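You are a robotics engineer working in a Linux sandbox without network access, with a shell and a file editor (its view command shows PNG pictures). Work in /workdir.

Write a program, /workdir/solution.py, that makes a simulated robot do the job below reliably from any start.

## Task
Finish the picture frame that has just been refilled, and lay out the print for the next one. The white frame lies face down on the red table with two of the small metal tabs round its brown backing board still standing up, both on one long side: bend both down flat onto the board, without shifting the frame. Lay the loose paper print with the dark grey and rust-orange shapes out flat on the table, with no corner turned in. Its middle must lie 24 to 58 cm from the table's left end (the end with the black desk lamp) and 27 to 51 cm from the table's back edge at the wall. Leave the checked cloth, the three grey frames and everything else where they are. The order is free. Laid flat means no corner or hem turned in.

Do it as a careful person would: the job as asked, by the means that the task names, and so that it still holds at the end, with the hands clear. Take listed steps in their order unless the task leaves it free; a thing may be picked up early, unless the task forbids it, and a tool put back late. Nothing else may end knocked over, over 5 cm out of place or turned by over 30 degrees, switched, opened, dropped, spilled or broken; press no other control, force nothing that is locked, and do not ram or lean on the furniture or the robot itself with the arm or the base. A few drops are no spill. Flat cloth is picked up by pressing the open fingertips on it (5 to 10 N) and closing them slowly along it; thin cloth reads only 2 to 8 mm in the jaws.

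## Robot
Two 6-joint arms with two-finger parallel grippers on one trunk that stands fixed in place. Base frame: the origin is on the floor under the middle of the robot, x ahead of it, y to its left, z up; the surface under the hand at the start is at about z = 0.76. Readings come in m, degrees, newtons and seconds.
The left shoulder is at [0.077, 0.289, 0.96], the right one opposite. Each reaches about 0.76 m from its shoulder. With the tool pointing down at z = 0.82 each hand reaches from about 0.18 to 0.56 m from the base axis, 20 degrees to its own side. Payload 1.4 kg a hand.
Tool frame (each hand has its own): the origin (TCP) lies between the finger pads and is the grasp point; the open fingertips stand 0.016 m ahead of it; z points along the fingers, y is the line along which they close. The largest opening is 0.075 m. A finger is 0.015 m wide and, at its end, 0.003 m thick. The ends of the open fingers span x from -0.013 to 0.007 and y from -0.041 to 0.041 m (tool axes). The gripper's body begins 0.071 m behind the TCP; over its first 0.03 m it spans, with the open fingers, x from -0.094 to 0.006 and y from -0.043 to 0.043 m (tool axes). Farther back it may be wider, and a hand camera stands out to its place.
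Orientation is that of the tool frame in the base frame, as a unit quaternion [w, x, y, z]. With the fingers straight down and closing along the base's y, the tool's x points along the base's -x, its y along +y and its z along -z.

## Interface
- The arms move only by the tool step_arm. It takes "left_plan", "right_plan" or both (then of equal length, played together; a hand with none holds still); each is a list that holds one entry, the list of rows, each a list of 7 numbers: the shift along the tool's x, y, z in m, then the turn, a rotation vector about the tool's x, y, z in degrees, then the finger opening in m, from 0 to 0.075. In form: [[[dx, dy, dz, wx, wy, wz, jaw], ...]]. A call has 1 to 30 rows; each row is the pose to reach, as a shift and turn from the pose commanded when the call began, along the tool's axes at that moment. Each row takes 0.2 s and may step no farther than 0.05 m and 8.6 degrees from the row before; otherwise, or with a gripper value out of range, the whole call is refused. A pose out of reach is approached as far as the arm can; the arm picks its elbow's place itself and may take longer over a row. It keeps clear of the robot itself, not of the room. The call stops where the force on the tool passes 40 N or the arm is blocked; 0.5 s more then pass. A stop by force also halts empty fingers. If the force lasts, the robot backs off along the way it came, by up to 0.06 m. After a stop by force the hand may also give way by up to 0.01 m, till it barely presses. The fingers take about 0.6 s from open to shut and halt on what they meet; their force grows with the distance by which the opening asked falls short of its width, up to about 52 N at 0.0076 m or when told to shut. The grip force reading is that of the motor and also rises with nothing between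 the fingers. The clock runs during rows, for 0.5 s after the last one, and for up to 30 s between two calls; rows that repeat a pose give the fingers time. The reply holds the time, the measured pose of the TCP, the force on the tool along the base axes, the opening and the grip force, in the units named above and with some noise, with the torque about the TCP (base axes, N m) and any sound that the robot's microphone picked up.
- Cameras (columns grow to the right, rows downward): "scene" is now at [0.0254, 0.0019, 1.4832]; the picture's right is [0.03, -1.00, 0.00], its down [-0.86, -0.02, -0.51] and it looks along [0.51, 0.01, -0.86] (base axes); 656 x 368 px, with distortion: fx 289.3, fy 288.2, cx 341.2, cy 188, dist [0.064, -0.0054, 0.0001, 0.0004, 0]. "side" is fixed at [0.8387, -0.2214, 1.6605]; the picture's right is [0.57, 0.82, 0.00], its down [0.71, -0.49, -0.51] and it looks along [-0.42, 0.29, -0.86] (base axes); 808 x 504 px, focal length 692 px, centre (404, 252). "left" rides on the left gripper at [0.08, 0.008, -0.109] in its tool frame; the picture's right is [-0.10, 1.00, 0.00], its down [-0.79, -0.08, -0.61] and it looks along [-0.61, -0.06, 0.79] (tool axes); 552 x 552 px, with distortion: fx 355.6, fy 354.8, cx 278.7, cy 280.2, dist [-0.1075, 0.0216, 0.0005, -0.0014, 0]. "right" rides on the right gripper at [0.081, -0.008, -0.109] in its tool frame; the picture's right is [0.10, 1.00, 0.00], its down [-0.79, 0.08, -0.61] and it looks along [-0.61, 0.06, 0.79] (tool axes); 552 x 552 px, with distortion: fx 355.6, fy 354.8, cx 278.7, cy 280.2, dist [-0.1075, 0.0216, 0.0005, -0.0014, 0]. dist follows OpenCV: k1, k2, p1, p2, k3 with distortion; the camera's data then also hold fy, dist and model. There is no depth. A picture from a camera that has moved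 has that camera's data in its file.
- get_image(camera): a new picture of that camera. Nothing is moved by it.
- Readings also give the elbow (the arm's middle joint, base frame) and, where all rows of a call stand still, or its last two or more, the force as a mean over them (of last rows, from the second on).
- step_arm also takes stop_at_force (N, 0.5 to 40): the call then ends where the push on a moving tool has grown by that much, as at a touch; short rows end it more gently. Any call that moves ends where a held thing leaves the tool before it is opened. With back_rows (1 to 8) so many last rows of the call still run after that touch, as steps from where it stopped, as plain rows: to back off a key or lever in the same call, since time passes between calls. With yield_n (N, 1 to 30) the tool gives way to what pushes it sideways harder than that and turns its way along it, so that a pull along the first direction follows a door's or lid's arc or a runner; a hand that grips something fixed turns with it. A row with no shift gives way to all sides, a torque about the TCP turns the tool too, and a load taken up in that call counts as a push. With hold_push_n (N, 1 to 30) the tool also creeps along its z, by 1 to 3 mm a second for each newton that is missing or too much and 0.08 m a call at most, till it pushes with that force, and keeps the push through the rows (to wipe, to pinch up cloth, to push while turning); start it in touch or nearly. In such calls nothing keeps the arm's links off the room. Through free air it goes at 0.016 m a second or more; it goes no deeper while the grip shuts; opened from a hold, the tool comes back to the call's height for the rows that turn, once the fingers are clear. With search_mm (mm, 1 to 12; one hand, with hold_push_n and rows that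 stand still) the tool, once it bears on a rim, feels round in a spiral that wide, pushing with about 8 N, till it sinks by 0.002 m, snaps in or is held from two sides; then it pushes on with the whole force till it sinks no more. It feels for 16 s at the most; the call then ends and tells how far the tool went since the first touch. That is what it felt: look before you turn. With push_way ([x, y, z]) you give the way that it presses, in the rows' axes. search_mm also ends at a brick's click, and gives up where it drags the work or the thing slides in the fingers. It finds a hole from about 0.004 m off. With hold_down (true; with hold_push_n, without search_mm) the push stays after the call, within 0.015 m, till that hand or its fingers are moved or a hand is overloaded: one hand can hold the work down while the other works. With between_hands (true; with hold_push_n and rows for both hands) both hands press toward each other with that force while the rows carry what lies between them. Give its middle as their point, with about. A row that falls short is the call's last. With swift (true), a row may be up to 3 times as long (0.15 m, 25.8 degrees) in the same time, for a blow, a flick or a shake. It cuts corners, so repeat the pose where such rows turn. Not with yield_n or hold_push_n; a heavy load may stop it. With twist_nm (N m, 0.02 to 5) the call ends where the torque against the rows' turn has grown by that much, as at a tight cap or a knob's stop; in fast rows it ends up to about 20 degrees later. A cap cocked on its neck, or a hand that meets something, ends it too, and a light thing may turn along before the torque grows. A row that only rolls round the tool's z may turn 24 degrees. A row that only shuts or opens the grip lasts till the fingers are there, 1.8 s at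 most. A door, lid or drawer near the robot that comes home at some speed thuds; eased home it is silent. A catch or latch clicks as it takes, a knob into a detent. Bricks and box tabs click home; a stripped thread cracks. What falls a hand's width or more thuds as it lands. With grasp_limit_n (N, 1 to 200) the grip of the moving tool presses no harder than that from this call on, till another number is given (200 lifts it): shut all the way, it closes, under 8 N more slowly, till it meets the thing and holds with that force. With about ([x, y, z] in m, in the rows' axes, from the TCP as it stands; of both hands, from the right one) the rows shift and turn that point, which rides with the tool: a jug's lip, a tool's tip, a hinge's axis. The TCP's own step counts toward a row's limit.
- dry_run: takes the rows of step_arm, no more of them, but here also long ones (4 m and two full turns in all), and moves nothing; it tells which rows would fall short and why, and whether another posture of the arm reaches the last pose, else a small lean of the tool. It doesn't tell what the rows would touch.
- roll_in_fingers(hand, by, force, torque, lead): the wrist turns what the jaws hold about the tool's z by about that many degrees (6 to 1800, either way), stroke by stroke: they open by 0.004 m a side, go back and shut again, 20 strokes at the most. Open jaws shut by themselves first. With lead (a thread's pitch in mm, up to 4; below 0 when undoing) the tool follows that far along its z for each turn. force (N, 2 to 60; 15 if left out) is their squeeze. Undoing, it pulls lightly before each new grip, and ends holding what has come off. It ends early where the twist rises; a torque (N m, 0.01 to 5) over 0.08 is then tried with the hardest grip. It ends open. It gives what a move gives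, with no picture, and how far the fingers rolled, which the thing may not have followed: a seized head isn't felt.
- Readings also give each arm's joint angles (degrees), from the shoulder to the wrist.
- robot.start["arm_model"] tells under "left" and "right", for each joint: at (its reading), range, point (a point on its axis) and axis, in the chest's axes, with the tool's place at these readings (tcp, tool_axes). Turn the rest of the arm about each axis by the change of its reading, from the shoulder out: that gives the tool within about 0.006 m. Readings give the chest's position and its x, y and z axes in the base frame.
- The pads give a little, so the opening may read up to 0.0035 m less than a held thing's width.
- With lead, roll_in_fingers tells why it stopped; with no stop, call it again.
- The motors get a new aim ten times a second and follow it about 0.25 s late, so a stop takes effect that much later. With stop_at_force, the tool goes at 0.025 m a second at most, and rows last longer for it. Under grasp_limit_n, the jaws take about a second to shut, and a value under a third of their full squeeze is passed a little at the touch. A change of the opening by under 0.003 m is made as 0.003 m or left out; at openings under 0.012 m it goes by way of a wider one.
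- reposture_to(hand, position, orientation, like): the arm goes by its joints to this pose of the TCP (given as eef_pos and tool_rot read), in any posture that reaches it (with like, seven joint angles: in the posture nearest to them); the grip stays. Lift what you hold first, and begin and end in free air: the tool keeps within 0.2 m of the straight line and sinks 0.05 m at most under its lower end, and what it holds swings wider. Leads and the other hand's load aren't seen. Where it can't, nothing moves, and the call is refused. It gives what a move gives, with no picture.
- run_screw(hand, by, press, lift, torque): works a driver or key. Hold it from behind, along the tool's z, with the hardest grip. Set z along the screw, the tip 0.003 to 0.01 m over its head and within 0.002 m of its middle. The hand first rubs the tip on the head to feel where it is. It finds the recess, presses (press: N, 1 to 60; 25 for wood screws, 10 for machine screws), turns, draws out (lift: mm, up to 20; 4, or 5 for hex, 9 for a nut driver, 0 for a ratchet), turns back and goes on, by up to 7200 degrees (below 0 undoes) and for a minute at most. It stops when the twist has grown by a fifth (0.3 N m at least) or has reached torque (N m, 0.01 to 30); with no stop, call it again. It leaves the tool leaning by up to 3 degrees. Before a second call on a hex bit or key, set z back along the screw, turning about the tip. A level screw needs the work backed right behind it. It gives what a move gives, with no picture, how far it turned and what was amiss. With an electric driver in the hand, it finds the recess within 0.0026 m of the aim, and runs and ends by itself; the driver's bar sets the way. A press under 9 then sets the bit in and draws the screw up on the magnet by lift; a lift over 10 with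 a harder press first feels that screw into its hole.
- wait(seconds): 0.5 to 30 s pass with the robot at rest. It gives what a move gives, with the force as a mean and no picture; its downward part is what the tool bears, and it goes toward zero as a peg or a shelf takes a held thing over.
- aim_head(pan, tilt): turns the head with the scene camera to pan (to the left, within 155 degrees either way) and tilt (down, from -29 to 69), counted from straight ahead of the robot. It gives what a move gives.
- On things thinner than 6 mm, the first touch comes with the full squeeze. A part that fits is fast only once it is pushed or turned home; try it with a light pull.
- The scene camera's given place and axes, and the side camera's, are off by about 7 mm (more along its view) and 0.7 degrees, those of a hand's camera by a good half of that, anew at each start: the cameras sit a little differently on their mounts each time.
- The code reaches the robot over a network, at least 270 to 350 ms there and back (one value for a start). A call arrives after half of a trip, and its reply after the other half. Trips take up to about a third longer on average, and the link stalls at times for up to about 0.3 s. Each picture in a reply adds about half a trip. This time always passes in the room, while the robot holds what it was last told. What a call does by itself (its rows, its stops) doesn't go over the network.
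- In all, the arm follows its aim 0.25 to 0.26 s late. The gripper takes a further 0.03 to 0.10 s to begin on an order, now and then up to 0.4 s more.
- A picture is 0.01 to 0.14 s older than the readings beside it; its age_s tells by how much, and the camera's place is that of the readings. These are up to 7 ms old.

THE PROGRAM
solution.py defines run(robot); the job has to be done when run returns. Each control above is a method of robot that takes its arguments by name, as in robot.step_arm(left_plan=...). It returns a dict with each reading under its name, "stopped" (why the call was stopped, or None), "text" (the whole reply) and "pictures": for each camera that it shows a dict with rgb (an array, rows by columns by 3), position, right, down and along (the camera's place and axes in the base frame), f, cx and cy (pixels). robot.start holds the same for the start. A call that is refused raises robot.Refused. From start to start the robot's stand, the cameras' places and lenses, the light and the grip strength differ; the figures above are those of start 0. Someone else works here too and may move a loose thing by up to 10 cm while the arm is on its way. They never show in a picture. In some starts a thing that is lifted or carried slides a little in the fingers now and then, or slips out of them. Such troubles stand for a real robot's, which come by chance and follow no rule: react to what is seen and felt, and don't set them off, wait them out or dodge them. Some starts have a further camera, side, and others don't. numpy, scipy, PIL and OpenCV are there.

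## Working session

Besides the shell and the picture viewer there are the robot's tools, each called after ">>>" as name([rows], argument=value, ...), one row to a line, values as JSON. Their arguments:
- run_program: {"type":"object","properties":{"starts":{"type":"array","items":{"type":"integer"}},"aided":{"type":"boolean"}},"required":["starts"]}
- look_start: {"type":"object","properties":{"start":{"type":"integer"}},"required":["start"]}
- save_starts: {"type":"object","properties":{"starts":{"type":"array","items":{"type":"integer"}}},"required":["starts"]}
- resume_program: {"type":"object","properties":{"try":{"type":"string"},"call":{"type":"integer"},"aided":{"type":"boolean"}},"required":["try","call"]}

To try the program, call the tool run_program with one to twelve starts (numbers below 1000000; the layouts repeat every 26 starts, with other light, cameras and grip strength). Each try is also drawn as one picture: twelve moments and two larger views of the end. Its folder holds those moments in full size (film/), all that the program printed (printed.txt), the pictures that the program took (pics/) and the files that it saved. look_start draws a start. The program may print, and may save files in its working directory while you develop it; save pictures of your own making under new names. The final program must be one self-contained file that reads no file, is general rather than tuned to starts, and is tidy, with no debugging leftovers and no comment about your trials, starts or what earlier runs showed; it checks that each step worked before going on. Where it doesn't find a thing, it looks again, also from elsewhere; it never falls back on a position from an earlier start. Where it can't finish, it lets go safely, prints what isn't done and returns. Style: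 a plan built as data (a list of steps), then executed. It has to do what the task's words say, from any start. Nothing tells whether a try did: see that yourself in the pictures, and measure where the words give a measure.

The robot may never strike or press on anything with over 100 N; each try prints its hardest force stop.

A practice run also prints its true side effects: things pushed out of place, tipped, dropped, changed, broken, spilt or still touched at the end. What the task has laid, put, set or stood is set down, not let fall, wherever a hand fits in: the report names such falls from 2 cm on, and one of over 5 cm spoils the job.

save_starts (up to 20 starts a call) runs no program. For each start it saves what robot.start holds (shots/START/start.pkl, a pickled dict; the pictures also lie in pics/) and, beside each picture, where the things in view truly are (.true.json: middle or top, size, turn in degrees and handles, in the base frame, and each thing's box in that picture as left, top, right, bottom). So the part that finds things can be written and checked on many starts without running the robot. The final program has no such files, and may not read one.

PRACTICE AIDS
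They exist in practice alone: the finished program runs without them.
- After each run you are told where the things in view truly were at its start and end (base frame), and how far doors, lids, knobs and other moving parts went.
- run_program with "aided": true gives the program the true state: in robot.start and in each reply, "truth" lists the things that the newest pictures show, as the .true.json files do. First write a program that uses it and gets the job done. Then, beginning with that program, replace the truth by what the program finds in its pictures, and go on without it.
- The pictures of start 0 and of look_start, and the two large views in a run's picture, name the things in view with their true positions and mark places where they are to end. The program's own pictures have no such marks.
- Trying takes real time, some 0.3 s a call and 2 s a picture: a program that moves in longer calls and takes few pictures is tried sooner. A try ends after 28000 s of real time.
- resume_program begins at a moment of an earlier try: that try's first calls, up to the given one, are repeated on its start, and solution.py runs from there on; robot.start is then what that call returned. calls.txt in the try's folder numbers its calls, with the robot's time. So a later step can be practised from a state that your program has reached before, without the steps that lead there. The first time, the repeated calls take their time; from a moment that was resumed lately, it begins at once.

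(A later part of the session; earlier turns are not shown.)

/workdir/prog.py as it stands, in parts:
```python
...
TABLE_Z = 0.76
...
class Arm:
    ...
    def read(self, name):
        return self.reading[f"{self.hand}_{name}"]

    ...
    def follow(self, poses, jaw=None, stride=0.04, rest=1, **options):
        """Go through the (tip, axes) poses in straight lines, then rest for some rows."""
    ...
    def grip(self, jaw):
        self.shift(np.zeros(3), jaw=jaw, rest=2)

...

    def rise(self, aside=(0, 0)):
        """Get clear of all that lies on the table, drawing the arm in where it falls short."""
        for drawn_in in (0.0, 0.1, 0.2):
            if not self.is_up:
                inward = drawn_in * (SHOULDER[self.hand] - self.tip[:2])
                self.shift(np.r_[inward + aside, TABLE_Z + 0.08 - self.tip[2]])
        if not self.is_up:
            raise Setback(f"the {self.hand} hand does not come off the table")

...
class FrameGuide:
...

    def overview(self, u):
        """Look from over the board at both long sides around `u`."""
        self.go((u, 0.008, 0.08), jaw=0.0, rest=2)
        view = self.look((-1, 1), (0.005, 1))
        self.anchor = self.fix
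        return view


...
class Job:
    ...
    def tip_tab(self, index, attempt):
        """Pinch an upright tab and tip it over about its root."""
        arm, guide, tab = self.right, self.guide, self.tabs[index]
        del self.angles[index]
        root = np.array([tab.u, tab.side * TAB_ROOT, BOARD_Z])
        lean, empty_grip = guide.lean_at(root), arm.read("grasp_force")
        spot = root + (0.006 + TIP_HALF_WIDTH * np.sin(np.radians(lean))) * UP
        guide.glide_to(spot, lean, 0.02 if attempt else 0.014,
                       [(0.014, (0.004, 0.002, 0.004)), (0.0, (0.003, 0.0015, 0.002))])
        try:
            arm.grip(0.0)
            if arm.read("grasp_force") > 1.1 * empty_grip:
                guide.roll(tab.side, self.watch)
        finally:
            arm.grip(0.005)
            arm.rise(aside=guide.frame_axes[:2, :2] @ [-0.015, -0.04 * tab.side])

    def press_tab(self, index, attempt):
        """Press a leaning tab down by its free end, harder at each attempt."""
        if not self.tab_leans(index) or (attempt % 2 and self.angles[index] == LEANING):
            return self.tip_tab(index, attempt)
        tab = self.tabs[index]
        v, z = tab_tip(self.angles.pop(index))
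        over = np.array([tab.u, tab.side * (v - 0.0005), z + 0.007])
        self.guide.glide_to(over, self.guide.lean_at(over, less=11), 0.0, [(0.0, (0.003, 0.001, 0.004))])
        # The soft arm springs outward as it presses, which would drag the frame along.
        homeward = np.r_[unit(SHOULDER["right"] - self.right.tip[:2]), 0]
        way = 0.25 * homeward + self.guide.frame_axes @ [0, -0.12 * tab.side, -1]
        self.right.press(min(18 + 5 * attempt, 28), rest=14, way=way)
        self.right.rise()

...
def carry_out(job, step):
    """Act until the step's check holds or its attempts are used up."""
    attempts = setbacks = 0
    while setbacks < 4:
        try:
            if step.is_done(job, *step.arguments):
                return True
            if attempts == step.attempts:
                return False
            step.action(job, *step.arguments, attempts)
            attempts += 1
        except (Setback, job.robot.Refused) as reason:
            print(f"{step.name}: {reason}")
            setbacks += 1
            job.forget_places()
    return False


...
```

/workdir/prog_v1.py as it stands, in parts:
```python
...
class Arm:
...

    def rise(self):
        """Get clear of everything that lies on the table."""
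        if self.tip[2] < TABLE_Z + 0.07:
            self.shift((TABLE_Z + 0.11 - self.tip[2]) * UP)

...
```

```bash
cd /workdir && sed -n 325,478p prog.py
```

```text
def standing_tabs(view, around):
    """Tabs near u = `around` that show dark against the white rim."""
    us = np.arange(max(around - 0.08, -0.135), min(around + 0.08, 0.135), 0.0005)
    tabs = []
    for side in (-1, 1):
        points = grid(us, np.linspace(0.004, 0.007, 5), side * TAB_ROOT)[..., [0, 2, 1]]
        light = view.colours(view.project(points)).min(-1).mean(1)
        runs, count = label(light < 0.6 * median_filter(np.nan_to_num(light), 61))
        spans = [us[runs == 1 + k] for k in range(count)]
        tabs += [Tab(span.mean(), side) for span in spans if 0.002 < np.ptp(span) < 0.009]
    return tabs


def tab_tip(angle):
    """The v and z of a tab's free end, when it stands at `angle` to the board."""
    return (TAB_ROOT - TAB_LENGTH * np.cos(np.radians(angle)),
            BOARD_Z + TAB_LENGTH * np.sin(np.radians(angle)))


def tab_angle(view, tab):
    """A tab's angle to the board, by how far it shows grey over the board.

    One that shows over neither board nor rim lies before the dark gap between them.
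    """
    if any(other.side == tab.side and abs(other.u - tab.u) < 0.01
           for other in standing_tabs(view, tab.u)):
        return 90
    us, vs = tab.u + np.arange(-0.012, 0.012, 0.0004), np.arange(0.088, 0.1045, 0.0002)
    rgb = view.colours(view.project(grid(us, tab.side * vs, BOARD_Z)))
    if np.isnan(rgb).any():
        raise Setback("the tab is out of sight")
    bluish = cv2.GaussianBlur(np.log((rgb[..., 2] + 4) / (rgb[..., 0] + 4)), (0, 0), 1.5)
    grey = (bluish - np.median(bluish, axis=0) > 0.3)[abs(us - tab.u) < 0.007].sum(0) >= 4
    if grey.sum() < 4:
        return LEANING
    angles = np.arange(0, 70)
    v, z = tab_tip(angles)
    eye_v, eye_z = tab.side * view.position[1], view.position[2]
    seen_at = eye_v + (v - eye_v) * (eye_z - BOARD_Z) / (eye_z - z)
    return float(np.interp(vs[grey][0], seen_at, angles))


def finger_end(view, expected, way):
    """The pixel at the end of a dark finger that points along `way`."""
    across = np.array([-way[1], way[0]])
    steps = np.arange(-30, 30.1, 0.25)
    patch = view.colours(expected + steps[:, None, None] * way + steps[None, :, None] * across)[..., 0]
    threshold = np.mean(np.percentile(patch, (4, 70)))
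    count, labels = cv2.connectedComponents((patch < threshold).astype(np.uint8))
    entering = np.bincount(labels[0], minlength=count + 1)[1:]
    finger = labels == 1 + entering.argmax()
    rows = np.nonzero(finger.sum(1) >= 12)[0]
    if len(rows) < 20:
        raise Setback("the fingertips cannot be made out")
    column = np.nonzero(finger[rows[-9]])[0].mean()
    return expected + steps[rows[-1]] * way + (steps[0] + 0.25 * column) * across


def fingertip_error(view, position, axes, gap):
    """Where the camera sees the open fingertips, from where they are read, in tool axes."""
    span = np.array([0, gap + TIP_THICKNESS, 0])
    front = FINGERTIP + [TIP_HALF_WIDTH, 0, 0]
    ends = []
    for side in (-0.5, 0.5):
        point = position + axes @ (front + side * span)
        expected = view.project(point)
        way = view.project(point + 0.001 * axes[:, 2]) - expected
        ends.append(finger_end(view, expected, way / np.linalg.norm(way)))
    rays = view.rays(ends) @ view.axes.T @ axes
    depths = np.linalg.lstsq(np.stack([-rays[0], rays[1]], 1), span, rcond=None)[0]
    error = (view.position - position) @ axes + depths @ rays / 2 - front
    if np.linalg.norm(error) > 0.016:
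        raise Setback("the fingertips are not seen where they should be")
    return error


# ---------------------------------------------------------------- the robot

class Arm:
    """One arm, moved by the place of its fingertips and the axes of its tool."""

    def __init__(self, robot, hand):
        self.robot, self.hand = robot, hand
        self.reading = robot.start
        self.jaw = min(WIDE_OPEN, self.read("finger_gap"))

    def read(self, name):
        return self.reading[f"{self.hand}_{name}"]

    @property
    def tcp(self):
        return np.array(self.read("eef_pos"))

    @property
    def axes(self):
        return Rotation.from_quat(np.roll(self.read("tool_rot"), -1)).as_matrix()

    @property
    def tip(self):
        return self.tcp + self.axes @ FINGERTIP

    def outline(self, error):
        """The hand's outline as its own camera sees it."""
        half = HAND_OUTLINE + [0, self.read("finger_gap") / 2, 0]
        return self.tcp + (np.r_[half, half[::-1] * [1, -1, 1]] + error) @ self.axes.T

    def view(self):
        return View(self.robot.get_image(camera=self.hand)["pictures"][self.hand])

    def follow(self, poses, jaw=None, stride=0.04, rest=1, **options):
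        """Go through the (tip, axes) poses in straight lines, then rest for some rows."""
        self.jaw = self.jaw if jaw is None else jaw
        path, tip, axes = [], self.tip, self.axes
        for next_tip, next_axes in poses:
            swing = Rotation.from_matrix(axes.T @ next_axes).as_rotvec()
            count = int(np.ceil(max(1, np.linalg.norm(next_tip - tip) / stride,
                                    np.degrees(np.linalg.norm(swing)) / 7)))
            for share in np.arange(1, count + 1) / count:
                between = axes @ Rotation.from_rotvec(share * swing).as_matrix()
                path.append((tip + share * (next_tip - tip) - between @ FINGERTIP, between))
            tip, axes = next_tip, next_axes
        path += path[-1:] * rest
        tcp, axes = self.tcp, self.axes
        for first in range(0, len(path), 30):
            part = path[first:first + 30]
            rows = [np.r_[(place - tcp) @ axes,
                          Rotation.from_matrix(axes.T @ between).as_rotvec(degrees=True),
                          self.jaw].tolist() for place, between in part]
            self.reading = self.robot.step_arm(**{f"{self.hand}_plan": [rows]}, **options)
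            if self.reading["stopped"]:
                raise Setback(f"the {self.hand} arm was stopped: {self.reading['stopped']}")
            tcp, axes = part[-1]

    def go(self, tip, axes, **options):
        """Move through free air, and make sure of having arrived."""
        for allowed in (0.012, 0.015, 0.025):
            self.follow([(tip, axes)], **options)
            if np.linalg.norm(self.tip - tip) < allowed:
                return
        raise Setback(f"the {self.hand} hand does not reach {np.round(tip, 2)}")

    def shift(self, by, **options):
        self.follow([(self.tip + by, self.axes)], **options)

    def grip(self, jaw):
        self.shift(np.zeros(3), jaw=jaw, rest=2)

    def press(self, force, rest, way=-UP, along=(0, 0, 0)):
        """Bear down with `force`, standing still or sliding along."""
        self.follow([(self.tip + along, self.axes)], stride=0.015, rest=rest,
                    hold_push_n=force, push_way=(unit(way) @ self.axes).tolist())
```

```bash
cd /workdir && python fr.py 022; grep -n -A14 "press_tab" runs/022_start9/log.txt | head -70
```

```text
022_start2 turn=[ 0.2  2.4 -1.6] 
   tip_t 3x(75.3 107.6 2.4) G50.4/42.2 d(0.0,0.4,0.1) d(1.1,-0.7,-0.1) d(1.9,-1.6,-0.4) d(1.9,-1.4,-0.4) d(1.9,-1.3,-0.3) d(2.0,1.6,-0.1) d(2.0,1.7,-0.1) d(2.0,1.7,-0.1) [u=38.6 seen 38 fr(1,2,0)] 
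   press 3x(75.5 97.1 11.3) F17.5 [u=-0.0 seen 1 fr(1,2,0)] 
   tip_t 5x(-74.1 106.2 3.8) G49.4/42.1 d(1.3,1.5,0.1) d(1.5,1.3,0.0) d(1.6,1.3,-0.0) d(1.7,1.3,-0.0) d(1.7,1.3,0.0) d(1.7,1.3,0.0) d(1.7,1.2,0.0) d(1.1,-0.7,0.2) [l=37.2,u=-0.0 seen 40 fr(1,-1,0)] 
   press 3x(-76.5 96.6 10.1) F20.2 [l=-0.0,u=-0.0 seen 1 fr(1,-1,0)] d(1.4,-0.6,0.1) 
   Done.
022_start8 turn=[ 0.5 -7.9 -4.9] 
   tip_t 3x(74.3 106.1 3.8) G50.5/40.5 d(0.2,-0.4,-0.0) d(0.4,-0.7,-0.1) d(0.2,-3.1,-0.4) d(0.2,-3.2,-0.4) d(0.1,-3.1,-0.4) d(0.1,-3.1,-0.4) d(0.0,-3.1,-0.4) d(0.1,-2.8,-0.4) [u=38.8 seen 40 fr(-1,-1,0)] 
   press 2x(73.5 96.4 9.0) F16.8 [u=-0.0 seen 3 fr(-1,-1,0)] 
   tip_t 3x(-75.7 106.1 2.7) G48.9/40.7 d(-1.0,-1.6,-0.0) d(-0.4,-3.6,-0.0) d(-0.3,-3.6,-0.1) d(-0.3,-3.6,-0.1) d(-0.0,-2.3,-0.3) d(0.4,0.8,-0.9) [l=40.6,u=-0.0 seen 41 fr(-1,0,-1)] 
   press 3x(-75.9 97.0 10.1) F19.2 [l=-0.0,u=-0.0 seen 3 fr(-1,0,-1)] d(-1.2,-0.2,-0.9) 
   Done.
022_start9 turn=[-0.2  4.6  2.1] 
   tip_t 3x(74.2 106.2 3.0) G46.9/35.7 d(-0.3,-0.1,0.1) d(0.8,-0.5,-0.2) d(1.7,-0.5,-0.3) d(2.9,0.3,-0.5) d(4.1,1.9,-0.6) d(4.0,2.5,-0.5) d(4.0,2.5,-0.5) d(2.0,2.9,-0.1) [l=90.0,u=40.4 seen 40 fr(0,2,0)] 
   press 3x(74.3 96.7 10.3) F16.3 [l=90.0,u=40.4 seen 40 fr(0,2,0)] 
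   press 4x(74.9 97.8 10.0) F19.0 [l=90.0,u=-0.0 seen 3 fr(0,2,0)] 
   tip_t 5x(-73.6 106.9 2.2) G47.5/38.7 d(-0.1,2.2,0.2) d(-0.1,2.1,0.2) d(0.1,2.0,0.2) d(0.2,2.0,0.2) d(1.2,3.1,-0.0) d(2.2,3.8,-0.2) d(2.0,2.9,-0.1) d(1.8,-0.1,-0.1) [l=37.7,u=-0.0 seen 40 fr(2,-1,0)] 
   press 3x(-75.6 97.4 10.4) F18.6 [l=-0.0,u=-0.0 seen 1 fr(1,-1,0)] d(1.5,-0.3,-0.0) 
   Done.
022_start14 turn=[-0.3  2.6 -4.6] 
   tip_t 3x(73.9 107.4 2.4) G49.9/39.0 d(0.3,-0.5,-0.1) d(0.3,-0.4,-0.1) d(0.5,-0.2,-0.1) d(0.7,-0.1,-0.1) d(1.9,-0.2,-0.3) d(2.0,-0.2,-0.3) d(1.9,-0.2,-0.3) d(1.9,-0.1,-0.3) !!right hand out of reach, approached as far as the arm can: r !!right hand out of reach, approached as far as the arm can: r [u=39.6 seen 42 fr(0,2,0)] 
   press 2x(74.3 97.9 11.5) F17.5 [u=-0.0 seen 5 fr(-1,2,0)] 
   tip_t 4x(-75.4 107.8 1.8) G50.2/40.9 d(-0.5,2.3,0.0) d(-0.6,2.1,0.0) d(1.0,1.5,-0.3) d(3.1,-0.6,-0.3) d(3.1,-0.6,-0.3) d(3.1,-0.6,-0.3) d(2.7,-0.7,-0.2) d(-0.3,1.0,-0.0) [l=38.9,u=-0.0 seen 42 fr(-2,1,0)] 
   press 4x(-75.3 96.6 11.4) F20.8 [l=-0.0,u=-0.0 seen 3 fr(-2,1,0)] d(-1.9,0.6,0.3) 
   Done.
71:press_tab (0, 0)
72-  [43] r t=53.0 n=5 p=(508.8 -236.6 858.9) F=[-6.5, -1.0, 0.7] gap=0.0 G=38.4    cl=[0.599, -0.132] fr=[0.45, -0.338],-90.0 l=90.0 pr=[0.711, 0.019],1.0 u=40.4
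73-  [44] p19_right.pkl cl=[0.599, -0.132] fr=[0.45, -0.338],-90.0 l=90.0 pr=[0.711, 0.019],1.0 u=40.4
74-       tip=(56.0 98.9 59.7) shift=(11.4 -16.0 -1.4) turn=[-1.7  4.9  2. ] te=(-4.7 -1.2 6.2)
75-  [45] r t=55.8 n=7 p=(526.0 -237.7 809.8) F=[-5.8, -0.7, -0.7] gap=0.0 G=39.4    cl=[0.599, -0.132] fr=[0.45, -0.338],-90.0 l=90.0 pr=[0.711, 0.019],1.0 u=40.4
76-  [46] p20_right.pkl cl=[0.599, -0.132] fr=[0.45, -0.338],-90.0 l=90.0 pr=[0.711, 0.019],1.0 u=40.4
77-       tip=(71.5 99.0 10.9) shift=(9.8 -14.7 -1.0) turn=[-1.6  5.1  2.2] te=(-4.7 -1.2 6.2)
78-  [47] r t=59.0 n=8 p=(529.4 -240.4 809.7) F=[-6.9, 0.4, -0.3] gap=0.0 G=38.3    cl=[0.599, -0.132] fr=[0.45, -0.338],-90.0 l=90.0 pr=[0.711, 0.019],1.0 u=40.4
79-  [48] p21_right.pkl cl=[0.599, -0.132] fr=[0.45, -0.338],-90.0 l=90.0 pr=[0.711, 0.019],1.0 u=40.4
80-       tip=(74.3 96.7 10.3) shift=(9.2 -14.4 -1.5) turn=[-1.5  5.1  2.2] te=(-4.7 -1.2 6.2)
81-  [49] r t=63.4 n=15 p=(526.0 -244.6 786.9) F=[4.0, 1.8, 16.3] gap=0.0 G=38.3 {'hold_push_n': 18}   cl=[0.599, -0.132] fr=[0.45, -0.338],-90.0 l=90.0 pr=[0.711, 0.019],1.0 u=40.4
82-  [50] r t=64.8 n=3 p=(513.7 -248.3 804.2) F=[-4.0, 0.4, -1.7] gap=0.0 G=38.4    cl=[0.599, -0.132] fr=[0.45, -0.338],-90.0 l=90.0 pr=[0.711, 0.019],1.0 u=40.4
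83-  [51] r t=66.3 n=3 p=(471.7 -253.2 856.9) F=[5.7, 1.1, 0.3] gap=0.0 G=38.6    cl=[0.599, -0.132] fr=[0.45, -0.338],-90.0 l=90.0 pr=[0.711, 0.019],1.0 u=40.4
84-view_frame (np.float64(0.07475000000000008),)
85-  [52] r t=68.1 n=5 p=(524.1 -332.1 882.7) F=[-4.4, 1.2, -0.2] gap=0.0 G=38.3    cl=[0.599, -0.132] fr=[0.45, -0.338],-90.0 l=90.0 pr=[0.711, 0.019],1.0 u=40.4
--
90:press_tab (0, 1)
91-  [54] r t=70.6 n=5 p=(508.6 -239.4 855.4) F=[-6.5, 0.2, -0.5] gap=0.0 G=38.6    cl=[0.599, -0.132] fr=[0.45, -0.338],-90.0 l=90.0 pr=[0.711, 0.019],1.0 u=40.4
92-  [55] p23_right.pkl cl=[0.599, -0.132] fr=[0.45, -0.338],-90.0 l=90.0 pr=[0.711, 0.019],1.0 u=40.4
93-       tip=(55.6 96.4 56.7) shift=(11.3 -16.0 -0.8) turn=[-1.7  4.9  2. ] te=(-4.7 -1.2 6.2)
94-  [56] r t=73.4 n=7 p=(527.7 -238.3 809.0) F=[-7.2, 0.0, 0.0] gap=0.0 G=38.2    cl=[0.599, -0.132] fr=[0.45, -0.338],-90.0 l=90.0 pr=[0.711, 0.019],1.0 u=40.4
95-  [57] p24_right.pkl cl=[0.599, -0.132] fr=[0.45, -0.338],-90.0 l=90.0 pr=[0.711, 0.019],1.0 u=40.4
96-       tip=(72.4 98.4 10.1) shift=(9.1 -15.1 -1.0) turn=[-1.6  5.2  2.2] te=(-4.7 -1.2 6.2)
97-  [58] r t=76.4 n=8 p=(530.3 -239.1 809.8) F=[-5.2, -1.1, 0.3] gap=0.0 G=38.4    cl=[0.599, -0.132] fr=[0.45, -0.338],-90.0 l=90.0 pr=[0.711, 0.019],1.0 u=40.4
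98-  [59] p25_right.pkl cl=[0.599, -0.132] fr=[0.45, -0.338],-90.0 l=90.0 pr=[0.711, 0.019],1.0 u=40.4
99-       tip=(74.6 98.0 10.7) shift=(8.7 -14.7 -1.2) turn=[-1.6  5.2  2.2] te=(-4.7 -1.2 6.2)
100-  [60] r t=79.4 n=8 p=(530.6 -239.3 809.2) F=[-5.9, -0.8, 0.3] gap=0.0 G=39.0    cl=[0.599, -0.132] fr=[0.45, -0.338],-90.0 l=90.0 pr=[0.711, 0.019],1.0 u=40.4
101-  [61] p26_right.pkl cl=[0.599, -0.132] fr=[0.45, -0.338],-90.0 l=90.0 pr=[0.711, 0.019],1.0 u=40.4
102-       tip=(74.9 97.8 10.0) shift=(8.7 -14.6 -1.3) turn=[-1.6  5.2  2.2] te=(-4.7 -1.2 6.2)
103-  [62] r t=83.8 n=15 p=(527.7 -245.4 786.5) F=[-2.4, 0.2, 19.0] gap=0.0 G=38.8 {'hold_push_n': 23}   cl=[0.599, -0.132] fr=[0.45, -0.338],-90.0 l=90.0 pr=[0.711, 0.019],1.0 u=-0.0
104-  [63] r t=85.2 n=3 p=(513.6 -248.1 800.7) F=[-6.3, 0.1, 0.3] gap=0.0 G=38.3    cl=[0.599, -0.132] fr=[0.45, -0.338],-90.0 l=90.0 pr=[0.711, 0.019],1.0 u=-0.0
--
167:press_tab (1, 0)
168-  [100] r t=130.5 n=5 p=(360.5 -240.2 851.1) F=[-2.0, -0.2, 0.5] gap=0.0 G=38.3    cl=[0.599, -0.132] fr=[0.452, -0.341],-90.0 l=37.7 pr=[0.711, 0.019],1.0 u=-0.0
169-  [101] p43_right.pkl cl=[0.599, -0.132] fr=[0.452, -0.341],-90.0 l=37.7 pr=[0.711, 0.019],1.0
170-       tip=(-92.0 96.2 57.7) shift=(12.3 -14.9 4.5) turn=[-1.9  4.6  2.4] te=(-4.7 -1.2 6.2)
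171-  [102] r t=133.4 n=7 p=(374.1 -240.6 802.6) F=[-3.6, -0.9, 1.1] gap=0.0 G=38.9    cl=[0.599, -0.132] fr=[0.452, -0.341],-90.0 l=37.7 pr=[0.711, 0.019],1.0
172-  [103] p44_right.pkl cl=[0.599, -0.132] fr=[0.452, -0.341],-90.0 l=37.7 pr=[0.711, 0.019],1.0
173-       tip=(-78.2 95.7 9.5) shift=(12.7 -15.0 4.9) turn=[-1.8  4.5  2.4] te=(-4.7 -1.2 6.2)
174-  [104] r t=136.4 n=8 p=(376.8 -239.1 803.2) F=[-4.0, -0.2, 0.6] gap=0.0 G=38.9    cl=[0.599, -0.132] fr=[0.452, -0.341],-90.0 l=37.7 pr=[0.711, 0.019],1.0
175-  [105] p45_right.pkl cl=[0.599, -0.132] fr=[0.452, -0.341],-90.0 l=37.7 pr=[0.711, 0.019],1.0
176-       tip=(-75.6 97.4 10.4) shift=(12.5 -14.8 5.2) turn=[-1.8  4.5  2.4] te=(-4.7 -1.2 6.2)
177-  [106] r t=140.9 n=15 p=(380.5 -243.1 786.4) F=[1.9, 1.5, 18.6] gap=0.0 G=38.6 {'hold_push_n': 18}   cl=[0.599, -0.132] fr=[0.452, -0.341],-90.0 l=-0.0 pr=[0.711, 0.019],1.0
178-  [107] r t=142.3 n=3 p=(366.2 -245.6 821.2) F=[0.3, 0.1, -1.7] gap=0.0 G=38.0    cl=[0.599, -0.132] fr=[0.451, -0.341],-90.0 l=-0.0 pr=[0.711, 0.019],1.0
179-  [108] r t=143.8 n=3 p=(341.2 -250.3 858.6) F=[3.1, 0.6, -1.3] gap=0.0 G=38.8    cl=[0.599, -0.132] fr=[0.451, -0.341],-90.0 l=-0.0 pr=[0.711, 0.019],1.0
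180-view_frame (np.float64(-0.07524999999999996),)
181-  [109] r t=145.6 n=5 p=(374.5 -331.7 876.1) F=[-5.3, 1.4, -0.5] gap=0.0 G=38.6    cl=[0.599, -0.132] fr=[0.451, -0.341],-90.0 l=-0.0 pr=[0.711, 0.019],1.0
```

```bash
cd /workdir && grep -n -B6 -A5 '!!' runs/022_start14/log.txt | cut -c1-420; cat reach2.py; cat kin.py
```

```text
58-       DRIFT (1.9,-0.2,-0.3)
59-  [36] r t=42.6 n=2 p=(475.8 -305.4 782.6) F=[-0.1, -0.1, 2.1] gap=0.0 G=49.7    cl=[0.549, -0.182] fr=[0.401, -0.39],-90.0 pr=[0.661, -0.031],1.0 u=40.5
60-  [37] p17_scene.pkl cl=[0.549, -0.182] fr=[0.401, -0.39],-90.0 pr=[0.661, -0.031],1.0 u=40.5
61-       DRIFT (1.9,-0.1,-0.3)
62-  [38] r t=44.4 n=2 p=(473.1 -303.4 782.1) F=[3.7, -1.2, 0.0] gap=0.0 G=49.0    cl=[0.549, -0.182] fr=[0.4, -0.389],-90.0 pr=[0.661, -0.031],1.0 u=39.6
63-  [39] r t=45.9 n=3 p=(470.1 -302.0 781.6) F=[2.3, -0.1, 0.2] gap=0.0059 G=0.0    cl=[0.549, -0.182] fr=[0.4, -0.388],-90.0 pr=[0.661, -0.031],1.0 u=39.6
64:  [40] r t=47.3 n=4 p=(467.7 -329.2 808.5) F=[-1.2, 1.7, -2.9] gap=0.0059 G=0.1   !!right hand out of reach, approached as far as the arm can: row 3 (row 3: joint 4 at its end (1 is at the shoulder); short by 0.028 m and 0.0 degrees) cl=[0.549, -0.182] fr=[0.4, -0.388],-90.0 pr=[0.661, -0.031],1.0 u=39.6
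65:  [41] r t=48.6 n=3 p=(439.7 -348.1 833.9) F=[9.0, -3.5, -2.9] gap=0.0059 G=0.1   !!right hand out of reach, approached as far as the arm can: row 2 (row 2: joint 4 at its end (1 is at the shoulder); short by 0.041 m and 0.0 degrees) cl=[0.549, -0.182] fr=[0.4, -0.388],-90.0 pr=[0.661, -0.031],1.0 u=39.6
66-view_frame (np.float64(0.07475000000000008),)
67-  [42] r t=51.5 n=10 p=(464.3 -381.6 876.3) F=[1.7, -0.9, -1.1] gap=0.0 G=40.6    cl=[0.549, -0.182] fr=[0.4, -0.388],-90.0 pr=[0.661, -0.031],1.0 u=39.6
68-  [43] p18_right.pkl cl=[0.549, -0.182] fr=[0.4, -0.388],-90.0 pr=[0.661, -0.031],1.0 u=39.6
69-       tip=(64.3 9.7 84.3) shift=(-24.6 -5.2 9.9) turn=[ 0.2  2.9 -4.6] te=(-8.7 7.0 9.8)
70-       standing_tabs -> []
from kin import *
import prog
def tcp(tip,R): return np.array(tip)-R@prog.FINGERTIP
for name,tabs in dict(A=[(0.375,-0.234),(0.525,-0.234)],B=[(0.275,-0.284),(0.425,-0.284)],C=[(0.325,-0.284),(0.475,-0.284)],far=[(0.6,-0.234),(0.625,-0.3),(0.525,-0.14),(0.525,-0.33)],near=[(0.2,-0.28)]).items():
  for t in tabs:
    for lean in (0,8,15,25):
        o=[]
        for roll,d in ((0,(0,0,0)),(50,(0,-0.005,-0.005)),(50,(0,-0.035,0.04)),(50,(-0.015,-0.025,0.035))):
            R=prog.turn('x',roll)@prog.pointing_down(lean=lean)
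            q,e=ik('right',tcp(np.r_[t,0.778]+d,R),R,[0,50,0,50,60,80,0])
            o.append(f'el{q[3]:.0f} wp{q[4]:.0f} wy{q[5]:.0f} e{e}')
        print(name,t,lean,' | '.join(o))
import numpy as np,pickle
from scipy.spatial.transform import Rotation as Rot
from scipy.optimize import least_squares
AM=pickle.load(open('/workdir/shots/0/start.pkl','rb'))['arm_model']
CH=np.array([0,0,0.96])
def fk(h,q,pts=False):
    m=AM[h];R=np.eye(3);t=np.zeros(3);P=[]
    for i in range(7):
        a=np.array(m['axis'][i]);p=np.array(m['point'][i])
        P.append(R@p+t+CH)
        if not a.any(): continue
        r=Rot.from_rotvec(a/np.linalg.norm(a)*np.radians(q[i]-m['at'][i])).as_matrix()
        t=R@(p-r@p)+t;R=R@r
    T=R@np.array(m['tool_axes']).T
    if pts: return P
    return R@np.array(m['tcp'])+t+CH,T
def ik(h,p,R,q0=None):
    m=AM[h];idx=[0,1,3,4,5,6];rg=np.array(m['range'])[idx]
    def full(x):
        q=np.zeros(7);q[idx]=x;return q
    def f(x):
        a,T=fk(h,full(x));return np.r_[(a-p)*1000,np.degrees(Rot.from_matrix(T@R.T).as_rotvec())*3]
    r=least_squares(f,np.array(q0 if q0 is not None else m['at'])[idx],bounds=(rg[:,0],rg[:,1]))
    return full(r.x).round(1),round(np.linalg.norm(r.fun),1)
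DOWN=np.diag([-1.,1,-1])
def ori(yaw=0,pitch=0,roll=0):
    # pitch>0: fingers point forward; roll>0 fingers point to +y
    return (Rot.from_euler('z',yaw,degrees=True)*Rot.from_euler('y',-pitch,degrees=True)*Rot.from_euler('x',roll,degrees=True)).as_matrix()@DOWN
if __name__=='__main__':
    for p in [(0.275,-0.284,0.79),(0.425,-0.284,0.79),(0.525,-0.234,0.79),(0.6,-0.234,0.79),(0.2,-0.284,0.79)]:
        for o in [(0,0,0),(0,20,0),(0,0,-20),(-90,0,0),(-90,20,0),(90,0,0)]:
            print('R',p,o,*ik('right',np.array(p),ori(*o)))
    for p in [(0.60,0.08,0.78),(0.66,0.06,0.78),(0.5,0.38,0.78),(0.35,-0.28,0.79),(0.22,-0.3,0.79),(0.55,-0.1,0.78)]:
        for o in [(0,0,0),(0,20,0),(0,35,0),(-20,35,0),(-60,35,0),(-70,50,0)]:
            print('L',p,o,*ik('left',np.array(p),ori(*o)))
```

```bash
cd /workdir && python - <<'E'
s=open('prog.py').read()
def rep(a,b):
    global s
    assert s.count(a)==1,(s.count(a),a)
    s=s.replace(a,b)
rep('''    def rise(self, aside=(0, 0)):''','''    def rise(self):''')
rep('''np.r_[inward + aside, TABLE_Z''','''np.r_[inward, TABLE_Z''')
rep('''    def overview(self, u):''','''    def let_go(self, side, upright):
        """Draw the fingers off a tab, and turn them back to `upright` once they are clear."""
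        arm, away = self.arm, self.frame_axes @ [-0.005, -0.013 * side, 0.02]
        arm.grip(0.005)
        arm.follow([(arm.tip + away, arm.axes), (arm.tip + 3 * away, upright)])
        arm.rise()

    def overview(self, u):''')
rep('''        try:
            arm.grip(0.0)
''','''        upright = arm.axes
        try:
            arm.grip(0.0)
''')
rep('''            arm.grip(0.005)
            arm.rise(aside=guide.frame_axes[:2, :2] @ [-0.015, -0.04 * tab.side])
''','''            guide.let_go(tab.side, upright)
''')
rep("tab.side * (v - 0.0005), z + 0.007","tab.side * (v + 0.0005), z + 0.007")
rep("except (Setback, job.robot.Refused) as reason","except (Setback, ValueError, job.robot.Refused) as reason")
open('prog.py','w').write(s)
E
cat > solution.py <<'E'
import sys
sys.path.insert(0,'/workdir')
import devwrap
def run(robot): devwrap.run(robot)
E
python -c "import prog"
```

```text
(no output)
```

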